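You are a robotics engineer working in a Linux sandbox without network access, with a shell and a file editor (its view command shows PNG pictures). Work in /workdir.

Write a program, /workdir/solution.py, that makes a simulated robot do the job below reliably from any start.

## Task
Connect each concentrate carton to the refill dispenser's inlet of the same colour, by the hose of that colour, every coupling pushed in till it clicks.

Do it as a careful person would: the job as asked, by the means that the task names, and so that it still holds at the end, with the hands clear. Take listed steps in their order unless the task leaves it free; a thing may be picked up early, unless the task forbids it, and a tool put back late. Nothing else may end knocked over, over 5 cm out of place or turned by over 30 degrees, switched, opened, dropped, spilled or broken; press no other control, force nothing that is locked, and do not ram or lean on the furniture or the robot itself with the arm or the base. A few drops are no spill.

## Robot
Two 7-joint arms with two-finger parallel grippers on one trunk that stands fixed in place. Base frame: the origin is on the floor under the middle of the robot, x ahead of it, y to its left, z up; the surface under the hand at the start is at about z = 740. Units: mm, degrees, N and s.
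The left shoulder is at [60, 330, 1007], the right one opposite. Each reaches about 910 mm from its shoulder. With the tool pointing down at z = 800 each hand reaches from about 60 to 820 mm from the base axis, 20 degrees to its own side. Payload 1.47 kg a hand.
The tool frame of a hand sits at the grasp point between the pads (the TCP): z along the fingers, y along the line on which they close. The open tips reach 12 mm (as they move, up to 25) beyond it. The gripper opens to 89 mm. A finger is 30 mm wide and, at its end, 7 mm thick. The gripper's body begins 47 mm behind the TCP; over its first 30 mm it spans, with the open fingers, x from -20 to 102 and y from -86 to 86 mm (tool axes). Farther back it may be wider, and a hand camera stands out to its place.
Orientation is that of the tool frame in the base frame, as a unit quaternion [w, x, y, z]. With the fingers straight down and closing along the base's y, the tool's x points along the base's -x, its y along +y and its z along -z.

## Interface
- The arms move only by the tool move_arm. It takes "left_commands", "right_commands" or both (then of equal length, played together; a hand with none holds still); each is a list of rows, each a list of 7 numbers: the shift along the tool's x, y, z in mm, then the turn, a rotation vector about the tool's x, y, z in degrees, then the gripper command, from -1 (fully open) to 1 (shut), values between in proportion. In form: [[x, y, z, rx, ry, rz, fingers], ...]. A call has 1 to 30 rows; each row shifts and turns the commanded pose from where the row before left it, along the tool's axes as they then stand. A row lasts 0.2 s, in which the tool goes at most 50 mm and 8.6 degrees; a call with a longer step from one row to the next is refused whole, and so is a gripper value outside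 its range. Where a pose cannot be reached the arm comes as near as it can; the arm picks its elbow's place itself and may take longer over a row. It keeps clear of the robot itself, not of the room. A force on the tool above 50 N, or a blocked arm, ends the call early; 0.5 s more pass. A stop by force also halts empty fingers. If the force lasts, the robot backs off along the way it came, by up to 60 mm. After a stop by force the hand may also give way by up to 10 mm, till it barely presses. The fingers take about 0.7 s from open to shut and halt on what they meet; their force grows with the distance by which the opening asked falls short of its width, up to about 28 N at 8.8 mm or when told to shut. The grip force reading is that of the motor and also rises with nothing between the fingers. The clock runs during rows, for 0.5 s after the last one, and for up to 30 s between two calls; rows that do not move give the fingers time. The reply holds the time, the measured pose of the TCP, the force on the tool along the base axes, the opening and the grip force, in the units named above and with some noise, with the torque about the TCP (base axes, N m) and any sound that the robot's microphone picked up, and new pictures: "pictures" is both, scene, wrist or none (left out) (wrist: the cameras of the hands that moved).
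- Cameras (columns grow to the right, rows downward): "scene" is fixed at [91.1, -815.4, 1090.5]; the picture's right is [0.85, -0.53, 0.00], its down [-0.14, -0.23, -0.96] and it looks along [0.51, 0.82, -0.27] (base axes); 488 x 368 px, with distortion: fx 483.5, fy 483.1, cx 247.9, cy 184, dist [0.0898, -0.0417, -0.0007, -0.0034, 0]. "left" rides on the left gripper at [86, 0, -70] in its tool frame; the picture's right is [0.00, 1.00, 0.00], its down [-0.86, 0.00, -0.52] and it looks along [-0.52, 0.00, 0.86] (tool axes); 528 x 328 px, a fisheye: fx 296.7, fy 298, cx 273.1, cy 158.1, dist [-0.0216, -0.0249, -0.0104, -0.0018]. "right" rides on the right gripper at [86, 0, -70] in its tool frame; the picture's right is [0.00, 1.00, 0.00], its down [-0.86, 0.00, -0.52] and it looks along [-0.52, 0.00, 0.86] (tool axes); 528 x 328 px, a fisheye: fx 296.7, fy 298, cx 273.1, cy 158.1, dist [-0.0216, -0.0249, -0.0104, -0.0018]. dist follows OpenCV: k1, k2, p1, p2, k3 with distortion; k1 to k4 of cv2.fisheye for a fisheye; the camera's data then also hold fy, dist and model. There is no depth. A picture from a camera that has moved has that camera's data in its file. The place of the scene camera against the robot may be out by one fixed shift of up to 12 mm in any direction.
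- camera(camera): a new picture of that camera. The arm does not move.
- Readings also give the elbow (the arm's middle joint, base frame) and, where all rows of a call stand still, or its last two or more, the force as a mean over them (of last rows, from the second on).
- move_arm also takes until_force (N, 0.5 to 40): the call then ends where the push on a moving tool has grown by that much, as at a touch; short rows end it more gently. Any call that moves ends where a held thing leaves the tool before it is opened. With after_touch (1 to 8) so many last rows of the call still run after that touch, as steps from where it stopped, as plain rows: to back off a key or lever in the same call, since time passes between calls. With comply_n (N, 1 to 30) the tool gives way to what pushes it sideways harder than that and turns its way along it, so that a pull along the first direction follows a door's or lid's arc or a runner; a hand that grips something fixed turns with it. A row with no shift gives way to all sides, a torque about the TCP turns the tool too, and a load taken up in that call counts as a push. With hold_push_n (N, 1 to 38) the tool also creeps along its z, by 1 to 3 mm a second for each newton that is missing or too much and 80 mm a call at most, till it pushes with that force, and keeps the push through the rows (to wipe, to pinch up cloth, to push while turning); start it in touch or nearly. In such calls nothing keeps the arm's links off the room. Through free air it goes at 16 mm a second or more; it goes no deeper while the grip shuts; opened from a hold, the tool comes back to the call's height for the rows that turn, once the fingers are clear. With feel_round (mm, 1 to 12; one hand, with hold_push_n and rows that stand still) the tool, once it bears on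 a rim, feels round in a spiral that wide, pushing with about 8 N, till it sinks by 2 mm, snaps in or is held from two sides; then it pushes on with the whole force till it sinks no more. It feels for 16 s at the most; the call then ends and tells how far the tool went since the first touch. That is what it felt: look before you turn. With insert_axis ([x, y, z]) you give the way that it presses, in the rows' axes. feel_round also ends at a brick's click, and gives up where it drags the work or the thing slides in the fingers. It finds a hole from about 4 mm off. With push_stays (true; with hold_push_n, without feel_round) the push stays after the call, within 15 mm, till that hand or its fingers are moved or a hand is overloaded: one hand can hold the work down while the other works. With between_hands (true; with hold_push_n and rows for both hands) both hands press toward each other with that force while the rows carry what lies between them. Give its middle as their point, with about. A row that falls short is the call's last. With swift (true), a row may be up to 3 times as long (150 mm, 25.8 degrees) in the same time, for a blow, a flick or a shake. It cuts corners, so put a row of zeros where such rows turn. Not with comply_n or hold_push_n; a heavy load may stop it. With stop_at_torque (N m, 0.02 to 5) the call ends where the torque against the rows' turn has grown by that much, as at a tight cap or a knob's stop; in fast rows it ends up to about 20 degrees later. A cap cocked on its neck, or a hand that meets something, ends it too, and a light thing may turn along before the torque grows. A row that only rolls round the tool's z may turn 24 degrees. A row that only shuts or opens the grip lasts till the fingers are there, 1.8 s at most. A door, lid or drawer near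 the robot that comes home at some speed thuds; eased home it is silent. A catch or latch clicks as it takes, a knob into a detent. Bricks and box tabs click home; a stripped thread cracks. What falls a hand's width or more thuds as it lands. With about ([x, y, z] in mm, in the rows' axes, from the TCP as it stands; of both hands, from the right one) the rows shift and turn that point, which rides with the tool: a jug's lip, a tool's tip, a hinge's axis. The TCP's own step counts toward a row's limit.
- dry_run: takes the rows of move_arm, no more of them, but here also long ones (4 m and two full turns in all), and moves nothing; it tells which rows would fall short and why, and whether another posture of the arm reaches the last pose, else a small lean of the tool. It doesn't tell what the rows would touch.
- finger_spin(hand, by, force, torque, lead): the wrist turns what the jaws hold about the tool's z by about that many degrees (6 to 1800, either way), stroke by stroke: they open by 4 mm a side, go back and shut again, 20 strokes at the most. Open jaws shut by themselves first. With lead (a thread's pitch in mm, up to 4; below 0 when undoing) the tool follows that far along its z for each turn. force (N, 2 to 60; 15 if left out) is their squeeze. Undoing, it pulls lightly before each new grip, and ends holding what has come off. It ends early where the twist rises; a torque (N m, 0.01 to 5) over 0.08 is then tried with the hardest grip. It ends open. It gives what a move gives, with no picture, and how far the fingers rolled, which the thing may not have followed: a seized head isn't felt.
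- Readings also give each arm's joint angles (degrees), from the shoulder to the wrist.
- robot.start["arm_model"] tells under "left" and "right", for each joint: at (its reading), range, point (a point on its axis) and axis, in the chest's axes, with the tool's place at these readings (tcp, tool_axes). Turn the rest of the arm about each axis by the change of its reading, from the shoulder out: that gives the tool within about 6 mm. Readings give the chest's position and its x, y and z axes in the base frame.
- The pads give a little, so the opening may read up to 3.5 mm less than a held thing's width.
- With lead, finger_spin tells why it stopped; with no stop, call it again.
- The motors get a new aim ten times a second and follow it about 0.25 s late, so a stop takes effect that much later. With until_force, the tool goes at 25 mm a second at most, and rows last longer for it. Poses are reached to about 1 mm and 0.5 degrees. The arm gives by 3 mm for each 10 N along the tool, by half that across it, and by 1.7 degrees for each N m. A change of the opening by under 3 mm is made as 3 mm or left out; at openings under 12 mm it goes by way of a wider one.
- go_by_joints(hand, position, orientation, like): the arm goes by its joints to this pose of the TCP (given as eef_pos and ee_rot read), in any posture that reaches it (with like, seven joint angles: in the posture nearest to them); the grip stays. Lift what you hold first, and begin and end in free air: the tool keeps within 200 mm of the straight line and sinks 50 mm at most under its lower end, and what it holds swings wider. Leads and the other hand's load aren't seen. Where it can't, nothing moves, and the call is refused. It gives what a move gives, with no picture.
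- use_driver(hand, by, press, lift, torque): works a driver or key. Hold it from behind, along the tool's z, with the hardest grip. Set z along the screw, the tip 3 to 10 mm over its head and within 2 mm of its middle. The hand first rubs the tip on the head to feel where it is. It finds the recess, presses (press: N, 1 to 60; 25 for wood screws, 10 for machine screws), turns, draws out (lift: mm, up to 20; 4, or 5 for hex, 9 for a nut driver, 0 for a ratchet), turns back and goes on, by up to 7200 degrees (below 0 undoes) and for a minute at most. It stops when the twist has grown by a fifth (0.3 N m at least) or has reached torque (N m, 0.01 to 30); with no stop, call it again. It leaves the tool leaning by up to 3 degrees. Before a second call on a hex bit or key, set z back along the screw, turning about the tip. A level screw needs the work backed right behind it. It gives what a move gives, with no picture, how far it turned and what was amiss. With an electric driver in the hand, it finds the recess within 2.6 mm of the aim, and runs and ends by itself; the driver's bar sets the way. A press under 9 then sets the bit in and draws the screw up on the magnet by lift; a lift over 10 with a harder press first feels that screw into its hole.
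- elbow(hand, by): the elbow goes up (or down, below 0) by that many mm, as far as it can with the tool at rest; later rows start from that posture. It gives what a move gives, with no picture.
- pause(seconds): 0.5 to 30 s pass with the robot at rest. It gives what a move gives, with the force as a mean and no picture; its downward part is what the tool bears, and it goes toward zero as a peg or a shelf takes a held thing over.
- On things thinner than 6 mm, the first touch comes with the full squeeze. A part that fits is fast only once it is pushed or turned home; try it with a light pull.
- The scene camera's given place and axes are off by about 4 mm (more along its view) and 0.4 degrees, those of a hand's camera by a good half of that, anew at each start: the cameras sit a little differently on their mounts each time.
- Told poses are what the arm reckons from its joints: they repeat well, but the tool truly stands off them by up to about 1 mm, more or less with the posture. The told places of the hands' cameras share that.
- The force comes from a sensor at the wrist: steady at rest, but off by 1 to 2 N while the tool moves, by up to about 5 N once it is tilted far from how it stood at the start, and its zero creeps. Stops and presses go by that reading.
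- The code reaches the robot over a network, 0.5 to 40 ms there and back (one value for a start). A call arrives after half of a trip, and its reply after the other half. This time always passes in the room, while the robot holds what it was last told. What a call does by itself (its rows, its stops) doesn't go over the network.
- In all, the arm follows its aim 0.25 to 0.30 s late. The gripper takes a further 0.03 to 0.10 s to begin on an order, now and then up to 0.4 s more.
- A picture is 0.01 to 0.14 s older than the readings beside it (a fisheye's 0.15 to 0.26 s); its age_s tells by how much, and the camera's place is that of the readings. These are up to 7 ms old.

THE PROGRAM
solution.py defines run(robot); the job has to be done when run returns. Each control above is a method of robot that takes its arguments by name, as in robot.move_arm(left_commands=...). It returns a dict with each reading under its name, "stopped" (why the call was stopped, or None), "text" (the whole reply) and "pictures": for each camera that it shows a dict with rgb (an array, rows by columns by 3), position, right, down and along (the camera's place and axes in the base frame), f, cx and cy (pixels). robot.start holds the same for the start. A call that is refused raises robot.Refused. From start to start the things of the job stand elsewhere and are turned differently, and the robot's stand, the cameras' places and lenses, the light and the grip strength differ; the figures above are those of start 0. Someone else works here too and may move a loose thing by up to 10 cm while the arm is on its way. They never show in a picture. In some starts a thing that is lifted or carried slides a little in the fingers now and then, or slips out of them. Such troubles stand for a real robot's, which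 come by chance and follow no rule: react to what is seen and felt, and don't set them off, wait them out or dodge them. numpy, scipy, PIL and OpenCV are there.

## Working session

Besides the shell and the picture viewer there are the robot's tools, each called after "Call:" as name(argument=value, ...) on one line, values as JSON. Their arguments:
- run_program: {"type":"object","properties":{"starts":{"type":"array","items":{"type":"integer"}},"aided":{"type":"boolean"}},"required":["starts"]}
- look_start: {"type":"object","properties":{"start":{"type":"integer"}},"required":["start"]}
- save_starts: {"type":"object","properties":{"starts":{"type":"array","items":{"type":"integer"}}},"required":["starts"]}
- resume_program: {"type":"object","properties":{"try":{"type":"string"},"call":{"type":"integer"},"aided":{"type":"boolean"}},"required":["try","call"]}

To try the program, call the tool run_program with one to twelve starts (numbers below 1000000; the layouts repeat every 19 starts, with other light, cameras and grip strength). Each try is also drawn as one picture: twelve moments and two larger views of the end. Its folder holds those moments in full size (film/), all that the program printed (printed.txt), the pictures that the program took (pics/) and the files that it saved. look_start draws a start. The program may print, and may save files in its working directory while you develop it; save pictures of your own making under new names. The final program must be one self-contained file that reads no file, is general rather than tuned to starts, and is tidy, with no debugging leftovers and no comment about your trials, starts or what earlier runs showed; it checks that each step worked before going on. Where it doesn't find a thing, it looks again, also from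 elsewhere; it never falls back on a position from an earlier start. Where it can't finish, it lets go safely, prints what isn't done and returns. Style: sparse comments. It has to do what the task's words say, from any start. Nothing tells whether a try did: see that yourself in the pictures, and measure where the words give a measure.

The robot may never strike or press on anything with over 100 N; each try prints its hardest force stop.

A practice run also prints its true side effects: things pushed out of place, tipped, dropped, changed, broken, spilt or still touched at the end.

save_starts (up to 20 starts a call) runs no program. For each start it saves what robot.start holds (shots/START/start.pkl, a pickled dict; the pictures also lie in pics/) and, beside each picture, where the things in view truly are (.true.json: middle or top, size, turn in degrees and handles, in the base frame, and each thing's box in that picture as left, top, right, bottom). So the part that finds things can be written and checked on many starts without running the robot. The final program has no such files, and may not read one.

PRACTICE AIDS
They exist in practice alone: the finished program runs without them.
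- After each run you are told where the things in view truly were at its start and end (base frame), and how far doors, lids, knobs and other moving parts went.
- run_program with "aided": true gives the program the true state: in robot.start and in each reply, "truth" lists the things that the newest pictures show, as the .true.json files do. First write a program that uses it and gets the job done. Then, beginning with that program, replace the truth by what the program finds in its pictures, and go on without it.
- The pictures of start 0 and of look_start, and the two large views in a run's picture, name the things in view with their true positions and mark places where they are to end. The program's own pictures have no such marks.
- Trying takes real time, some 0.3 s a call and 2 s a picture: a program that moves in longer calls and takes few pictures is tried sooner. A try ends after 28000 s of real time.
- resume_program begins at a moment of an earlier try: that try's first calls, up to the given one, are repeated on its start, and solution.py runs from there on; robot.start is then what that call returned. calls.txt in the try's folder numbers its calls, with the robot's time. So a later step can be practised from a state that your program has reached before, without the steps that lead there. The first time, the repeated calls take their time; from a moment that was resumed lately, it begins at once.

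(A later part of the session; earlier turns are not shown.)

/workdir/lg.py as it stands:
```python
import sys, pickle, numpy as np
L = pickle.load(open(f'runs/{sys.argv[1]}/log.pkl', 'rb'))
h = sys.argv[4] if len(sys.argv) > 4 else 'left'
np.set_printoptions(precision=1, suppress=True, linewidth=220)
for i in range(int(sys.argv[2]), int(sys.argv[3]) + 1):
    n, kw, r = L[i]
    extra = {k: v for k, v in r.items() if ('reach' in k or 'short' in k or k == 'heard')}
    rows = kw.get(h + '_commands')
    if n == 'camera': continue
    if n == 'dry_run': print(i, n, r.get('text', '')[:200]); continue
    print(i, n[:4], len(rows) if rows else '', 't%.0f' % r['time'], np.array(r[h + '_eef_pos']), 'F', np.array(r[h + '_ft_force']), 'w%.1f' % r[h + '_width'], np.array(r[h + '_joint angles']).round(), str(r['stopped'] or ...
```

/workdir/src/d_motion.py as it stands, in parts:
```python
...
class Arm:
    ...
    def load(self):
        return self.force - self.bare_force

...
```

Call:
run_program(starts=[25,8,28,10,30,12,32,14,34,16,36,18], aided=true)

```text
start 25: the simulator could not run this start; take another

start 8: the simulator could not run this start; take another

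start 28: the simulator could not run this start; take another

start 10: the program ran to its end; ended at 1504 s after 674 calls; force stops 0; side effects: none; picture: runs/016_start10/film.png
truly, at the start (base frame, mm): purple hose middle [445.0, 48.0, 744.0]; purple hose coupling middle [570.0, 118.0, 749.0], turned -75.0 degrees; purple hose coupling middle [576.0, 62.0, 749.0], turned -66.0 degrees; blue hose middle [436.0, 251.0, 744.0]; blue hose coupling middle [562.0, 314.0, 749.0], turned -80.0 degrees; blue hose coupling middle [576.0, 235.0, 749.0], turned -80.0 degrees; pink hose middle [430.0, -39.0, 748.0]; pink hose coupling middle [568.0, -27.0, 749.0], turned -99.0 degrees; pink hose coupling middle [560.0, -72.0, 749.0], turned -89.0 degrees; green hose middle [433.0, -420.0, 744.0]; green hose coupling middle [571.0, -389.0, 749.0], turned -61.0 degrees; green hose coupling middle [533.0, -319.0, 749.0], turned -61.0 degrees; yellow hose middle [471.0, -126.0, 746.0]; yellow hose coupling middle [547.0, -249.0, 749.0], turned -135.0 degrees; yellow hose coupling middle [585.0, -195.0, 749.0], turned -139.0 degrees
truly, at the end (base frame, mm): purple hose middle [523.0, 85.0, 761.0]; purple hose coupling middle [639.0, 235.0, 780.0], turned -90.0 degrees; purple hose coupling middle [638.0, -64.0, 780.0], turned -92.0 degrees; blue hose middle [521.0, 0.0, 767.0]; blue hose coupling middle [639.0, 145.0, 781.0], turned -90.0 degrees; blue hose coupling middle [639.0, -144.0, 780.0], turned -91.0 degrees; pink hose middle [523.0, -39.0, 759.0]; pink hose coupling middle [639.0, 54.0, 780.0], turned -88.0 degrees; pink hose coupling middle [638.0, -25.0, 780.0], turned -88.0 degrees; green hose middle [506.0, -183.0, 761.0]; green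 hose coupling middle [639.0, -265.0, 780.0], turned -91.0 degrees; green hose coupling middle [639.0, -105.0, 780.0], turned -89.0 degrees; yellow hose middle [528.0, -218.0, 761.0]; yellow hose coupling middle [639.0, -354.0, 780.0], turned -91.0 degrees; yellow hose coupling middle [639.0, -184.0, 780.0], turned -92.0 degrees; sweeper wheel middle [640.0, 582.0, 770.0], turned -90.0 degrees

start 30: the simulator could not run this start; take another

start 12: the program ran to its end; ended at 1960 s after 904 calls; force stops 0; side effects: none; picture: runs/016_start12/film.png
truly, at the start (base frame, mm): purple hose middle [465.0, 103.0, 744.0]; purple hose coupling middle [606.0, 109.0, 749.0], turned -104.0 degrees; purple hose coupling middle [587.0, 31.0, 749.0], turned -104.0 degrees; blue hose middle [353.0, 185.0, 744.0]; blue hose coupling middle [488.0, 177.0, 749.0], turned -111.0 degrees; blue hose coupling middle [475.0, 113.0, 750.0], turned -106.0 degrees; pink hose middle [446.0, -19.0, 744.0]; pink hose coupling middle [587.0, -36.0, 749.0], turned -113.0 degrees; pink hose coupling middle [555.0, -109.0, 749.0], turned -113.0 degrees; green hose middle [404.0, -387.0, 744.0]; green hose coupling middle [545.0, -401.0, 749.0], turned -79.0 degrees; green hose coupling middle [531.0, -323.0, 749.0], turned -79.0 degrees; yellow hose middle [443.0, -168.0, 744.0]; yellow hose coupling middle [564.0, -241.0, 749.0], turned -105.0 degrees; yellow hose coupling middle [585.0, -164.0, 749.0], turned -105.0 degrees; whitener carton middle [733.0, -265.0, 790.0], turned -90.0 degrees
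truly, at the end (base frame, mm): purple hose middle [523.0, 86.0, 758.0]; purple hose coupling middle [639.0, 235.0, 780.0], turned -89.0 degrees; purple hose coupling middle [638.0, -64.0, 780.0], turned -92.0 degrees; blue hose middle [521.0, 1.0, 765.0]; blue hose coupling middle [639.0, 145.0, 780.0], turned -89.0 degrees; blue hose coupling middle [639.0, -144.0, 780.0], turned -92.0 degrees; pink hose middle [506.0, 20.0, 760.0]; pink hose coupling middle [639.0, 57.0, 780.0], turned -91.0 degrees; pink hose coupling middle [639.0, -24.0, 780.0], turned -90.0 degrees; green hose middle [507.0, -185.0, 763.0]; green hose coupling middle [639.0, -265.0, 780.0], turned -90.0 degrees; green hose coupling middle [639.0, -105.0, 780.0], turned -90.0 degrees; yellow hose middle [508.0, -265.0, 759.0]; yellow hose coupling middle [640.0, -355.0, 780.0], turned -90.0 degrees; yellow hose coupling middle [639.0, -184.0, 780.0], turned -90.0 degrees; sweeper wheel middle [640.0, 582.0, 770.0], turned -90.0 degrees

start 32: the program ran to its end; ended at 1539 s after 705 calls; force stops 0; side effects: none; picture: runs/016_start32/film.png
truly, at the start (base frame, mm): purple hose middle [294.0, 124.0, 746.0]; purple hose coupling middle [434.0, 121.0, 749.0], turned -108.0 degrees; purple hose coupling middle [411.0, 41.0, 749.0], turned -110.0 degrees; blue hose middle [362.0, 288.0, 744.0]; blue hose coupling middle [470.0, 378.0, 749.0], turned -66.0 degrees; blue hose coupling middle [502.0, 305.0, 749.0], turned -66.0 degrees; pink hose middle [361.0, 42.0, 744.0]; pink hose coupling middle [497.0, 78.0, 749.0], turned -92.0 degrees; pink hose coupling middle [495.0, -2.0, 749.0], turned -92.0 degrees; green hose middle [267.0, -189.0, 744.0]; green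 hose coupling middle [391.0, -257.0, 749.0], turned -103.0 degrees; green hose coupling middle [408.0, -179.0, 749.0], turned -103.0 degrees; yellow hose middle [343.0, -83.0, 744.0]; yellow hose coupling middle [479.0, -121.0, 749.0], turned -89.0 degrees; yellow hose coupling middle [478.0, -41.0, 749.0], turned -89.0 degrees; whitener carton middle [632.0, -165.0, 790.0], turned -90.0 degrees
truly, at the end (base frame, mm): purple hose middle [423.0, 184.0, 765.0]; purple hose coupling middle [539.0, 335.0, 780.0], turned -89.0 degrees; purple hose coupling middle [539.0, 34.0, 780.0], turned -90.0 degrees; blue hose middle [421.0, 101.0, 764.0]; blue hose coupling middle [539.0, 245.0, 780.0], turned -89.0 degrees; blue hose coupling middle [539.0, -45.0, 780.0], turned -91.0 degrees; pink hose middle [405.0, 110.0, 757.0]; pink hose coupling middle [539.0, 154.0, 780.0], turned -89.0 degrees; pink hose coupling middle [539.0, 74.0, 780.0], turned -90.0 degrees; green hose middle [407.0, -86.0, 760.0]; green hose coupling middle [539.0, -165.0, 780.0], turned -90.0 degrees; green hose coupling middle [539.0, -6.0, 780.0], turned -89.0 degrees; yellow hose middle [406.0, -162.0, 759.0]; yellow hose coupling middle [536.0, -255.0, 780.0], turned -94.0 degrees; yellow hose coupling middle [539.0, -86.0, 780.0], turned -89.0 degrees; bleach carton middle [633.0, 335.0, 790.0], turned -90.0 degrees

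start 14: the simulator could not run this start; take another

start 34: the program ran to its end; ended at 2190 s after 965 calls; force stops 0; side effects: none; picture: runs/016_start34/film.png
truly, at the start (base frame, mm): purple hose middle [329.0, 139.0, 774.0]; purple hose coupling middle [421.0, 245.0, 751.0], turned -41.0 degrees; purple hose coupling middle [464.0, 155.0, 752.0], turned 8.0 degrees; blue hose middle [347.0, 406.0, 744.0]; blue hose coupling middle [488.0, 413.0, 749.0], turned -103.0 degrees; blue hose coupling middle [469.0, 336.0, 749.0], turned -103.0 degrees; pink hose middle [365.0, 60.0, 744.0]; pink hose coupling middle [508.0, 58.0, 749.0], turned -105.0 degrees; pink hose coupling middle [482.0, -16.0, 749.0], turned -106.0 degrees; green hose middle [311.0, -177.0, 744.0]; green hose coupling middle [397.0, -288.0, 749.0], turned -126.0 degrees; green hose coupling middle [442.0, -229.0, 749.0], turned -129.0 degrees; yellow hose middle [357.0, -117.0, 748.0]; yellow hose coupling middle [477.0, -55.0, 749.0], turned -49.0 degrees; yellow hose coupling middle [462.0, -37.0, 749.0], turned -69.0 degrees; floor cleaner carton middle [632.0, 245.0, 790.0], turned -90.0 degrees
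truly, at the end (base frame, mm): purple hose middle [424.0, 187.0, 797.0]; purple hose coupling middle [539.0, 35.0, 780.0], turned 88.0 degrees; purple hose coupling middle [539.0, 339.0, 780.0], turned 92.0 degrees; blue hose middle [424.0, 117.0, 784.0]; blue hose coupling middle [539.0, 245.0, 780.0], turned -90.0 degrees; blue hose coupling middle [539.0, -45.0, 780.0], turned -91.0 degrees; pink hose middle [427.0, 151.0, 778.0]; pink hose coupling middle [539.0, 155.0, 780.0], turned -90.0 degrees; pink hose coupling middle [539.0, 75.0, 780.0], turned -90.0 degrees; green hose middle [407.0, -89.0, 759.0]; green hose coupling middle [538.0, -166.0, 780.0], turned -90.0 degrees; green hose coupling middle [539.0, -6.0, 780.0], turned -89.0 degrees; yellow hose middle [407.0, -170.0, 761.0]; yellow hose coupling middle [538.0, -259.0, 780.0], turned -94.0 degrees; yellow hose coupling middle [539.0, -86.0, 780.0], turned -89.0 degrees; bleach carton middle [633.0, 339.0, 790.0], turned -90.0 degrees

start 16: the simulator could not run this start; take another

start 36: the program ran to its end; ended at 1876 s after 886 calls; force stops 0; side effects: none; picture: runs/016_start36/film.png
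truly, at the start (base frame, mm): purple hose middle [413.0, 197.0, 744.0]; purple hose coupling middle [552.0, 148.0, 749.0], turned -126.0 degrees; purple hose coupling middle [492.0, 85.0, 750.0], turned -126.0 degrees; blue hose middle [429.0, 231.0, 749.0]; blue hose coupling middle [549.0, 296.0, 749.0], turned -79.0 degrees; blue hose coupling middle [568.0, 239.0, 750.0], turned -71.0 degrees; pink hose middle [458.0, 58.0, 744.0]; pink hose coupling middle [592.0, 97.0, 749.0], turned -93.0 degrees; pink hose coupling middle [595.0, 16.0, 749.0], turned -91.0 degrees; green hose middle [437.0, -222.0, 745.0]; green hose coupling middle [505.0, -348.0, 749.0], turned -137.0 degrees; green hose coupling middle [558.0, -290.0, 750.0], turned -137.0 degrees; yellow hose middle [451.0, -228.0, 748.0]; yellow hose coupling middle [586.0, -180.0, 749.0], turned -55.0 degrees; yellow hose coupling middle [530.0, -110.0, 750.0], turned -48.0 degrees
truly, at the end (base frame, mm): purple hose middle [525.0, 140.0, 761.0]; purple hose coupling middle [639.0, 293.0, 780.0], turned -89.0 degrees; purple hose coupling middle [639.0, -14.0, 780.0], turned -92.0 degrees; blue hose middle [521.0, 52.0, 763.0]; blue hose coupling middle [639.0, 195.0, 780.0], turned -88.0 degrees; blue hose coupling middle [639.0, -94.0, 780.0], turned -92.0 degrees; pink hose middle [506.0, 54.0, 760.0]; pink hose coupling middle [638.0, 105.0, 780.0], turned -90.0 degrees; pink hose coupling middle [639.0, 25.0, 780.0], turned -90.0 degrees; green hose middle [507.0, -137.0, 758.0]; green hose coupling middle [639.0, -215.0, 780.0], turned -90.0 degrees; green hose coupling middle [639.0, -55.0, 779.0], turned -89.0 degrees; yellow hose middle [507.0, -221.0, 760.0]; yellow hose coupling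 middle [639.0, -304.0, 780.0], turned -91.0 degrees; yellow hose coupling middle [639.0, -135.0, 780.0], turned -89.0 degrees; sweeper wheel middle [640.0, 632.0, 770.0], turned -90.0 degrees

start 18: the simulator could not run this start; take another
```

```bash
cd /workdir; ls runs | grep 016; for s in 25 8 28 30 14 16 18; do echo $s $(ls runs/016_start$s 2>/dev/null | tr '\n' ' '); done; for s in 10 12 32; do echo == $s; python3 br.py 016_start$s | cut -c1-330; done
```

```text
016_start10
016_start12
016_start14
016_start16
016_start18
016_start25
016_start28
016_start30
016_start32
016_start34
016_start36
016_start8
25 pics printed.txt solution.py
8 pics printed.txt solution.py
28 pics printed.txt solution.py
30 pics printed.txt solution.py
14 pics printed.txt solution.py
16 pics printed.txt solution.py
18 pics printed.txt solution.py
== 10

#0 16 17 right yellow [582 -193 750] -48 plug [638 -185 780] snap 18 4.0 12.7
#1 66 67 left purple [567 117 750] 15 park [555 189 749 ]
#2 92 93 left purple [584 54 749] -8 park [555 114 749 ]
#3 118 119 left pink [566 -25 749] -7 plug [638 55 780] snap 18 4.9 15.5
#4 170 172 right pink [575 -108 750] -14 plug [638 -26 780] snap 22 2.7 13.0
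#5 222 223 right purple [555 115 751 ] 4 plug [638 -65 780] <reach@228 z905 F0,0,0> <reach@229 z905 F0,0,0> <reach@232 z905 F0,0,0> <reach@236 z873 F0,0,0> <reach@239 z873 F0,0,0> <reach@240 z859 F0,0,0> <FAILED pick>
#6 250 252 right green [529 -320 750] 29 plug [638 -107 780] snap 19 4.5 13.6
#7 303 304 right yellow [532 -253 750] -66 park [555 -292 749 ]
#8 330 331 right green [574 -354 748] -48 park [555 -232 749 ]
#9 356 357 right yellow [555 -284 749] -49 plug [635 -353 780] e1.2 0.0 0.0 0.0 snap 26 3.4 14.7
#10 407 408 right green [622 -251 750] -19 plug [638 -266 780] snap 23 4.0 14.7
#11 456 457 left blue [572 234 750] 9 plug [638 -146 780] snap 20 4.1 13.6
#12 509 510 left purple [555 115 751 ] 4 plug [637 -65 779] snap 32 4.7 15.1
#13 565 566 left purple [572 162 750 ] 40 plug [638 235 780] snap 21 4.2 15.2
#14 616 617 left blue [582 92 750] 40 plug [638 145 780] snap 33 3.1 15.6
#15 675 <cpu 328 calls 675>
== 12

#0 16 17 left pink [584 -34 748] -22 park [552 172 749]
#1 44 45 left purple [603 109 749] -13 park [552 112 749]
#2 71 72 right pink [532 -42 749 ] -31 park [552 -113 749]
#3 98 99 right yellow [581 -164 749] -15 plug [635 -185 780] snap 20 6.1 14.7
#4 152 153 right pink [574 -56 749] -11 park [552 -113 749]
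#5 179 180 right purple [560 45 749] -9 plug [635 -65 780] <reach@187 z883 F0,0,0> snap 19 5.4 13.4
#6 232 233 left pink [552 137 749] 33 park [552 7 749] e1.1 10.0 0.0 5.0
#7 259 260 right blue [438 42 750] -37 plug [635 -143 780] e0.1 0.0 0.0 0.0 snap 29 4.4 15.5
#8 313 314 left pink [550 7 749] 3 plug [635 55 780] snap 25 3.2 14.8
#9 367 369 right green [526 -323 749] 11 park [553 -293 749 ]
#10 395 396 right green [553 -292 748] 1 park [553 -338 749 ] e0.1 0.0 0.0 0.0
#11 421 422 right yellow [585 -266 750] -13 park [553 -308 749 ] <touch@438 z775 F0,0,1>
#12 448 449 left blue [588 144 751 ] 54 park [553 7 749 ] {coupling [587.4 145.2 751. ] ypr [55. -8.4 0.4] 0.98} e4.7 -45.0 0.0 5.0
#13 474 <pinch cost 1> tug 475 left purple [623 158 749] [592 133 768] [-50 -41 0 ] <pinch 5>
#14 493 494 left purple [581 114 749] 25 plug [635 232 780] snap 29 4.0 15.6
#15 554 <pinch cost 1> tug 556 right pink [601 -92 749] [563 -77 766] [-64 6 0 ] <pinch 5>
#16 573 <pinch cost 1> tug 574 left blue [620 37 749] [583 22 770] [-60 -24 0 ] <pinch 5>
#17 591 592 right pink [541 -101 749 ] -43 plug [638 -26 780] F[-0.4 0.8 -1.1] snap 31 3.7 14.7
#18 647 648 left blue [601 37 751] 31 plug [635 145 780] e0.9 -10.0 0.0 0.0 <touch@666 z796 F-2,0,-1> F[-3.2 -0.8 -1.1] <FAILED carry>
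#19 680 681 left blue [574 39 753] 31 plug [637 145 779] e0.5 -5.0 0.0 0.0 snap 34 4.6 17.5 <touch@730 z807 F0,0,0> <hooked [-0 0 -0]>
#20 741 743 right green [553 -339 749] -5 plug [635 -104 780] e1.3 -10.0 -5.0 5.0 snap 28 2.3 14.0
#21 800 801 right green [549 -370 750] -50 plug [635 -263 780] snap 27 1.1 15.2
#22 855 856 right yellow [579 -322 749 ] -35 plug [635 -353 780] snap 20 4.1 14.7
#23 905 <cpu 478 calls 905>
== 32

#0 16 17 left blue [501 302 751] 21 park [453 199 749 ]
#1 43 44 left blue [461 364 750] 24 park [453 290 749 ]
#2 69 70 right yellow [473 -40 751] 2 plug [536 -86 780] snap 23 2.9 14.3
#3 120 121 left purple [432 120 750] -18 plug [542 337 780] snap 26 4.8 16.4
#4 175 176 left pink [495 77 751] -1 plug [536 154 780] snap 19 4.1 14.3
#5 228 230 left purple [450 136 764] -51 park [453 257 749 ] {coupling [449.2 136.3 765.1] ypr [-51.2 -0.2 8.2] 1.00} e1.6 25.0 0.0 0.0 <touch@246 z785 F0,0,0>
#6 257 258 left pink [495 -1 749] -29 plug [536 76 780] snap 22 5.6 15.8
#7 309 311 right green [404 -178 750] -12 plug [536 -5 780] snap 25 3.6 13.9
#8 365 366 right green [398 -253 749 ] -57 park [454 -211 749 ] <touch@382 z776 F0,0,1>
#9 392 393 right yellow [513 -146 751] -6 park [454 -226 749 ] <touch@409 z774 F0,0,0>
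#10 419 420 right green [414 -274 748] -65 plug [536 -164 780] snap 20 4.5 15.2
#11 469 470 right yellow [465 -232 749] -29 plug [518 -257 780] {socket yellow [530. -257. 780.] (([530. , -255.4, 779.1]), (-3.7), 1.0)} <touch@477 z819 F-1,0,0> {socket yellow [548.3 -255.4 779.1] (([547.4, -255.5, 779.6]), (-3.7), 1.0)} snap 16 4.9 12.9
#12 530 531 left blue [455 199 752] -9 plug [536 -44 780] e1.9 -15.0 -5.0 0.0 {in hand [-5.1 -0. 1.5] -0.75 8.0} snap 30 5.5 16.7
#13 585 586 left blue [439 269 750] 56 plug [539 247 780] snap 29 4.1 15.7
#14 637 <pinch cost 3> tug 638 left purple [525 188 755] [487 199 781] [-63 -15 0 ] <pinch 5>
#15 655 656 left purple [460 162 753] -30 plug [536 37 780] {coupling [460.7 162.2 751.9] ypr [-29.1 -13.4 -3.7] 0.87} e5.2 -25.0 0.0 0.0 snap 23 5.0 15.2
#16 706 <cpu 388 calls 706>
```

```bash
cd /workdir; for s in 34 36; do echo == $s; python3 br.py 016_start$s | cut -c1-380; done; ls shots | sort -n | tr '\n' ' '
```

```text
== 34

#0 16 17 right green [439 -227 750] -38 park [453 -135 749 ]
#1 45 46 left purple [460 153 754] 11 park [453 212 749 ] {coupling [460.9 154.4 752.8] ypr [11.5 -17.6 4.5] 0.97}
#2 71 72 left purple [413 251 752] 41 park [453 287 749 ]
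#3 98 99 left pink [504 57 750] -15 plug [536 154 780] snap 21 3.7 14.3
#4 151 153 left purple [450 238 750] -41 plug [524 334 780] e0.1 0.0 0.0 0.0 snap 23 4.5 14.6
#5 218 219 right green [395 -288 751 ] -37 park [453 -301 749 ]
#6 244 245 right green [457 -132 751 ] 8 park [453 -180 749 ]
#7 272 274 left blue [485 414 749 ] -11 park [453 381 749 ]
#8 302 304 left purple [504 246 748] -9 park [453 412 749] <touch@320 z775 F0,-1,2>
#9 331 332 right yellow [472 -61 750] 27 park [453 -134 749 ] e3.5 -30.0 0.0 0.0 <touch@340 z770 F0,0,0> <touch@341 z772 F0,0,0> <FAILED pick>
#10 351 352 left pink [485 -12 749] -27 plug [536 73 780] e3.2 -25.0 0.0 0.0 snap 26 2.8 13.8
#11 405 406 right green [451 -181 750] 0 plug [536 -5 780] snap 28 4.4 15.0
#12 460 461 right green [445 -261 751] -52 plug [539 -167 780] snap 17 6.3 15.9
#13 511 512 left purple [498 392 752] 31 park [453 427 749 ] {coupling [499.3 392.2 753.9] ypr [30.7 -15.1 -13.4] 0.97} <touch@530 z771 F1,0,0>
#14 541 542 left purple [496 397 753 ] 36 plug [536 34 780] {coupling [497.2 397.5 754.7] ypr [35.4 -12.5 -14.9] 0.98} {in hand [-0.4 -0. 0.2] -2.25 1.0} <touch@566 z802 F0,0,0> <probe back 1 [-0 0 -0]> snap 27 3.2 14.7
#15 601 602 left blue [457 339 749] -3 park [454 108 749 ] e2.6 -10.0 0.0 0.0
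#16 631 632 left blue [454 105 752 ] -16 park [454 214 749 ] <touch@647 z770 F0,0,0>
#17 657 <pinch cost 1> tug 658 left yellow [473 -64 750] [437 -80 766] [-58 -27 0 ] <pinch 5>
#18 676 677 right yellow [428 -101 750] 14 plug [527 -257 780] {socket yellow [539. -257. 780.] (([540.5, -258.4, 779.7]), (-4.1), 1.0)} <touch@684 z818 F0,0,1> {socket yellow [548.3 -258.4 779.7] (([548.4, -258.6, 780. ]), (-3.8), 1.0)} snap 26 3.2 13.9
#19 741 <pinch cost 1> tug 742 right yellow [522 -23 751] [475 -38 766] [-54 -35 0 ] <pinch 5>
#20 759 760 right yellow [523 -69 750] -12 plug [536 -86 780] snap 23 4.2 14.8
#21 814 815 left blue [452 212 754 ] 1 plug [536 -44 780] <no click: push 14 depth 0 touch -0 [-14 3 5]> <felt [6 0 4] None> <no click: push 33 depth 20 touch 6 [-32 0 0]> <touch@890 z803 F0,-1,0> <no click: push 0 depth 23 touch None [0 0 0]> snap 23 11.8 16.1
#22 916 917 left blue [426 247 750] 52 plug [536 244 780] snap 20 4.4 14.4
#23 966 <cpu 395 calls 966>
== 36

#0 16 17 right green [555 -288 751] -47 plug [638 -56 780] snap 28 4.6 15.9
#1 73 74 right green [499 -341 750] -60 park [553 -258 749 ]
#2 100 101 right yellow [581 -166 752 ] 6 park [553 -319 749 ]
#3 129 130 right green [563 -272 751] -44 plug [635 -215 780] snap 26 2.4 14.0
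#4 183 184 right yellow [510 -27 748] 45 park [554 -122 749 ] e0.1 0.0 0.0 0.0
#5 209 210 right yellow [556 -307 751] -26 plug [632 -305 780] {socket yellow [644. -305. 780.] (([649.3, -305.9, 780.3]), (1.0), 1.0)} {in hand [-0.1 -0. -0.2] -5.75 6.0} <touch@231 z806 F0,0,0> <probe back 1 [-0 0 -0]> snap 34 4.7 17.2
#6 269 270 right yellow [566 -119 751] 29 plug [635 -137 780] <no click: push 19 depth -0 touch -0 [-19 -4 5]> <felt [6 -0 5 ] None> <no click: push 38 depth 20 touch 6 [-38 -1 -0]> <touch@346 z806 F0,0,0> <no click: push 0 depth 22 touch None [0 0 0]> snap 33 11.8 18.5
#7 379 380 left blue [565 237 750] 18 plug [635 -95 780] <no click: push 15 depth 1 touch 1 [-14 3 4 ]> <felt [8 1 3 ] None> <touch@460 z804 F0,0,0> <no click: push 0 depth 22 touch None [0 0 0]> snap 25 11.2 17.0 <touch@479 z804 F0,-1,0> <hooked [-0 -2 1]> <touch@482 z803 F0,0,-1> <hooked [0 0 -0]>
#8 493 495 left purple [548 148 750] -34 plug [626 289 780] snap 29 4.1 14.7
#9 556 <pinch cost 1> tug 557 left blue [585 309 785] [577 260 797] [-26 -59 0 ] <pinch 5>
#10 575 576 left blue [597 165 748] 36 plug [638 193 780] snap 37 1.2 16.6 <touch@630 z815 F-3,0,0> <hooked [-2 0 1]>
#11 641 642 left pink [588 97 749] -2 park [555 123 749 ]
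#12 668 669 left pink [591 15 749] -2 plug [638 22 780] snap 28 3.9 14.8
#13 722 723 right purple [484 93 752 ] -65 plug [638 -17 780] e1.8 25.0 0.0 0.0 snap 25 3.6 13.8
#14 778 <pinch cost 2> tug 779 left pink [565 158 748] [429 96 766] [-37 -52 0 ] <pinch 5>
#15 797 <pinch cost 3> tug 798 left pink [509 137 748] [425 67 766] [-59 -27 0 ] <pinch 5>
#16 815 <pinch cost 2> tug 816 left pink [473 118 748] [419 46 766] [-59 -25 0 ] <pinch 5>
#17 834 835 left pink [409 178 746] 86 plug [635 103 780] snap 18 2.5 12.1
#18 887 <cpu 364 calls 887>
0 1 2 3 4 5 6 7 8 9 10 11 12 13 14 15 16 17 18 19 20 21 22 23 24 25 26 27 28 29 30 31 32 33 34 35 36 37 38 39 40 41 42 43 44 45 46 47 48 49 50 51 52 53 54 55 56 57 58 
```

```bash
cd /workdir; for s in 25 8 28 30 14 16 18; do echo "$s printed=$(wc -c < runs/016_start$s/printed.txt) pics=$(ls runs/016_start$s/pics | wc -l) $(ls -l --time-style=+%T runs/016_start$s/solution.py | awk '{print $6}') last=$(ls -lt --time-style=+%T runs/016_start$s/pics | sed -n 2p | awk '{print $6,$7}')"; head -c 300 runs/016_start$s/printed.txt; done; for s in 10 12 32 34 36; do echo "$s $(ls -l --time-style=+%T runs/016_start$s/solution.py runs/016_start$s/film.png | awk '{print $6}' | tr '\n' ' ') pics=$(ls runs/016_start$s/pics | wc -l)"; done; df -h /workdir | tail -1; free -m; du -sh runs; nproc
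```

```text
25 printed=0 pics=330 04:39:42 last=00:00:00 000_left.json
8 printed=0 pics=366 04:39:23 last=00:00:00 000_left.json
28 printed=0 pics=412 04:39:23 last=00:00:00 000_left.json
30 printed=0 pics=276 04:39:42 last=00:00:00 000_left.json
14 printed=0 pics=344 04:40:05 last=00:00:00 000_left.json
16 printed=0 pics=366 04:40:04 last=00:00:00 000_left.json
18 printed=0 pics=318 04:39:23 last=00:00:00 000_left.json
10 00:00:00 04:39:42  pics=486
12 00:00:00 04:40:02  pics=650
32 00:00:00 04:40:03  pics=496
34 00:00:00 04:39:40  pics=662
36 00:00:00 04:39:22  pics=520
/dev/vda        252G  4.5G   77G   6% /
               total        used        free      shared  buff/cache   available
Mem:            3984         338        3674          13         191        3646
Swap:              0           0           0
2.6G	runs
2
```

```bash
cd /workdir; grep -n -A12 "^-- 815" runs/016_start34/notes.txt | cut -c1-200; python3 lg.py 016_start34 834 906 left | cut -c1-130 | sed 's/\[ *-\?[0-9]*\. [^]]*\] *\(stop.*\|{.*\)\?$/\1/'
```

```text
161:-- 815 left blue [452.8 212.5 754. ] 1 plug [536. -44. 780.]
162-   socket blue [548. -44. 780.] (([549.5, -45.1, 779.9]), (-0.1), 1.0)
163-   coupling [452.8 213.4 752.4] ypr [ 0.4 -1.5 -0.3] 0.99
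164-   entry 0.0 0.0 0.0 0.0
165-   carried [-0.2  0.1 -0.6]
166-   in hand [-0.   0.  -0.5] 1.25 1.0
167-   no click: push 14 depth 0.0 touch -0.09174774075989944 [-14.4   3.6   5.1]
168-   felt [6.2 0.5 4.6] None
169-   no click: push 33 depth 20.0 touch 6.308252259240078 [-32.8   0.8   0.3]
170-   stop 890 ('left', ([531.7, -43.3, 803.5]), ([ 0.1, -1.2,  0. ])) stopped in row 2 (left hand): the force on the tool changed by as much
171-   no click: push 0 depth 23.7 touch None [0. 0. 0.]
172-   heard snap push 23 touch 11.8 depth 16.1 [-23.1   4.9   6. ]
173-survey 916 bl(122,247,1)51/1.0/30
835 move 10 t1981 [505.4 -45.6 800. ] F [ 0.5 -1.   0.1] w17.9 
836 move 2 t1982 [505.5 -45.4 799.9] F [ 0.2 -1.  -0.1] w17.9 
837 move 3 t1983 [504.1 -44.8 799.8] F [ 0.3 -1.  -0.2] w17.9 
838 move 3 t1984 [504.1 -44.9 800.1] F [ 0.3 -1.   0.1] w17.9 
839 move 3 t1985 [505.4 -45.6 800. ] F [ 0.2 -0.9  0. ] w17.9 
840 move 3 t1986 [507.8 -45.8 800. ] F [ 0.3 -0.9 -0.2] w17.9 
841 move 3 t1987 [509.8 -45.4 799.9] F [ 0.2 -1.1 -0.1] w17.9 
842 move 3 t1989 [510.5 -45.8 799.7] F [-4.2  0.1  1.6] w17.9 
843 move 3 t1990 [510.6 -45.8 799.9] F [-7.2  0.6  1.5] w17.9 
844 move 3 t1991 [510.6 -45.8 799.9] F [-9.8  1.2  3.5] w17.9 
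845 move 3 t1992 [510.6 -46.5 799.6] F [-14.2   2.6   5. ] w17.9 
846 move 3 t1993 [510.6 -46.4 799.6] F [-10.6   0.9   2.5] w17.9 
847 move 3 t1994 [510.6 -46.3 799.5] F [-7.3 -0.8  0.8] w17.9 
848 move 3 t1996 [510.6 -46.2 799.9] F [-5.1 -1.4 -0.7] w17.9 
849 move 3 t1997 [510.6 -46.2 799.8] F [-3.8 -1.4 -0.3] w17.9 
850 move 2 t1998 [507.7 -44.5 800.6] F [ 0.1 -0.8 -0.1] w17.9 
851 move 3 t1999 [503.8 -45.4 800.2] F [ 0.6 -0.9 -0.1] w17.9 
852 move 2 t2000 [503.9 -45.2 800.2] F [ 0.8 -1.1 -0.1] w17.9 
853 move 3 t2001 [504.8 -44.8 800.2] F [-0.1 -0.9 -0.1] w17.9 
854 move 1 t2002 [509.1 -45.2 800.3] F [ 0.3 -0.7  0.3] w17.9 
855 move 5 t2020 [516.8 -44.6 804.6] F [-7.  -2.  -0.1] w17.9 
856 move 4 t2021 [516.9 -44.6 804.7] F [-5.6 -2.2 -0.6] w17.9 
857 move 3 t2022 [516.9 -44.6 804.7] F [-9.3 -1.7  0.4] w17.9 
858 move 3 t2023 [517.  -44.7 804.8] F [-14.    0.3   2.5] w17.9 
859 move 3 t2024 [517.  -44.7 804.8] F [-15.5   0.3   3.1] w17.9 
860 move 3 t2026 [517.1 -44.8 804.8] F [-19.1   2.    4.7] w17.9 
861 move 3 t2027 [517.3 -44.9 804.8] F [-21.8   2.2   4.2] w17.9 
862 move 3 t2028 [517.7 -44.9 804.8] F [-24.8   2.7   5.4] w17.9 
863 move 3 t2029 [517.8 -44.9 804.8] F [-25.7   2.5   4.4] w17.9 
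864 move 3 t2030 [518.  -44.8 804.7] F [-28.6   2.8   5.5] w17.9 
865 move 3 t2032 [518.7 -45.3 804.8] F [-29.5   1.3   4.2] w17.9 
866 move 3 t2033 [518.8 -45.2 804.8] F [-32.4   2.2   5.5] w17.9 
867 move 3 t2034 [519.1 -45.2 804.7] F [-34.4   1.6   4.9] w17.9 
868 move 3 t2035 [519.3 -45.3 804.7] F [-35.8   1.9   5.5] w17.9 
869 move 3 t2036 [519.9 -45.1 804.6] F [-37.2   2.7   4.7] w17.9 
870 move 3 t2037 [520.2 -45.  804.5] F [-37.7   1.6   3.5] w17.9 
871 move 3 t2038 [520.3 -45.  804.5] F [-37.9   1.5   3.3] w17.9 
872 move 3 t2040 [520.7 -45.  804.3] F [-38.1   1.    1.9] w17.9 
873 move 3 t2041 [522.3 -44.8 804.1] F [-37.8   0.4   2. ] w17.9 
874 move 3 t2042 [522.4 -44.8 804. ] F [-38.    0.5   1.1] w17.9 
875 move 3 t2043 [523.3 -45.  803.7] F [-38.3   0.1   1.2] w17.9 
876 move 3 t2044 [523.8 -44.9 803.8] F [-38.2   0.1   1.3] w17.9 
877 move 3 t2045 [525.1 -45.1 803.5] F [-38.1  -0.4  -0.1] w17.9 
878 move 3 t2046 [525.2 -45.1 803.5] F [-38.1  -0.6  -0.2] w17.9 
879 move 3 t2048 [526.1 -44.9 803.5] F [-38.   -0.3  -0.1] w17.9 
880 move 3 t2049 [528.  -45.  803.1] F [-37.7  -0.9  -0.6] w17.9 
881 move 3 t2050 [528.4 -44.9 803.1] F [-38.5  -0.8  -0.3] w17.9 
882 move 3 t2051 [529.4 -45.1 803.3] F [-38.5  -1.1  -0.4] w17.9 
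883 move 3 t2052 [530.6 -45.1 803.2] F [-38.3  -1.4  -0.2] w17.9 
884 move 3 t2054 [530.5 -45.  803.1] F [-31.4  -3.   -3.4] w17.9 
885 move 3 t2055 [530.4 -44.9 802.9] F [-23.   -5.7  -6.4] w17.9 
886 move 3 t2056 [530.3 -44.9 802.9] F [-20.7  -5.8  -5.8] w17.9 
887 move 3 t2057 [530.3 -44.9 802.8] F [-16.5  -7.6  -7.9] w17.9 
888 move 3 t2059 [530.3 -44.9 802.8] F [ 0.4 -1.1  0.3] w26.0 
889 move 3 t2060 [531.7 -43.3 803.5] F [ 0.1 -1.2  0. ] w26.0 stopped in row 2 (left h
890 move 3 t2062 [531.2 -44.8 803.8] F [ 1.  -4.2  0. ] w17.9 
891 move 3 t2063 [531.8 -42.4 803.8] F [ 0.1 -0.8  0. ] w26.0 
892 move 4 t2064 [516.7 -46.  800.7] F [ 0.4 -1.1  0.3] w26.0 
893 move 3 t2066 [516.3 -45.7 800.3] F [-0.8  0.1  0.6] w17.9 
894 move 3 t2067 [516.3 -45.7 800.4] F [-5.   1.8  1.9] w17.9 
895 move 3 t2068 [516.3 -45.7 800.5] F [-8.1  2.1  3. ] w17.9 
896 move 3 t2069 [516.4 -45.8 800.6] F [-12.5   3.7   5.2] w17.9 
897 move 3 t2070 [516.5 -45.7 800.7] F [-15.    3.6   4.8] w17.9 
898 move 3 t2072 [516.5 -45.7 800.8] F [-16.7   3.6   5. ] w17.9 
899 move 3 t2073 [516.6 -45.7 800.9] F [-20.3   3.8   6.3] w17.9 
900 move 3 t2074 [516.8 -45.7 801. ] F [-23.6   4.6   6.4] w17.9 
901 move 3 t2075 [520.6 -45.7 800.7] F [-18.9   3.1   4.2] w17.9 {'heard': 'snap'}
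902 move 3 t2076 [520.6 -45.6 800.6] F [-13.8   0.7   0.8] w17.9 
903 move 3 t2077 [520.5 -45.5 800.5] F [-8.9 -1.5 -1.5] w17.9 
904 move 3 t2079 [520.5 -45.4 800.5] F [-7.  -1.7 -2.1] w17.9 
905 move 3 t2080 [520.5 -45.4 800.4] F [-6.2 -1.3 -1.1] w17.9 
906 move 3 t2082 [520.5 -45.4 800.4] F [ 0.5 -1.1  0.3] w26.0 
```

```bash
cd /workdir; cat > t24.py <<'EOF'
import pickle,cv2,numpy as np,re,sys
tiles=[]
for run,calls in (('016_start34',(815,917,742,542)),('016_start36',(210,270,380,495))):
    L=pickle.load(open(f'runs/{run}/log.pkl','rb'))
    for c in calls:
        k=next(i for i in range(c,len(L)) if L[i][0]=='camera' and L[i-1][2][L[i][1]['camera']+'_width']<20 and L[i-1][2][L[i][1]['camera']+'_width']>15)
        p=L[k][2]['pictures'][L[k][1]['camera']];im=cv2.imdecode(p['rgb'],1)
        t=cv2.resize(im[70:240,210:335],None,fx=3,fy=3,interpolation=cv2.INTER_CUBIC);t=(255*(t/255)**.7).astype(np.uint8)
        cv2.putText(t,f'{run[-2:]} {k}',(5,20),0,.7,(255,255,0),2);tiles.append(t)
cv2.imwrite('v/t.png',np.vstack([np.hstack(tiles[:4]),np.hstack(tiles[4:])])[...,::-1])
EOF
python3 t24.py; grep "in hand" runs/016_start36/notes.txt; python3 sv.py 016_start12 0 17
```

```text
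   in hand [-0.2 -0.  -0.1] 1.0 -2.0
   in hand [ 0.1 -0.   0.2] 0.75 1.0
   in hand [-0.1 -0.  -0.2] -5.75 6.0
   in hand [-0.3 -0.  -0.1] -1.5 -1.0
   in hand [ 0.1 -0.   0.3] 0.75 1.0
   in hand [-0.5  0.  -0.1] 0.75 4.0
   in hand [ 0.2 -0.   0.5] 1.0 -2.0
   in hand [ 0.3  0.  -0.2] -0.75 1.0
   in hand [-0.8  0.  -0. ] -0.25 1.0
   in hand [-0.   0.  -0.2] 0.0 1.0
24 (1230, 1539, 3)
```

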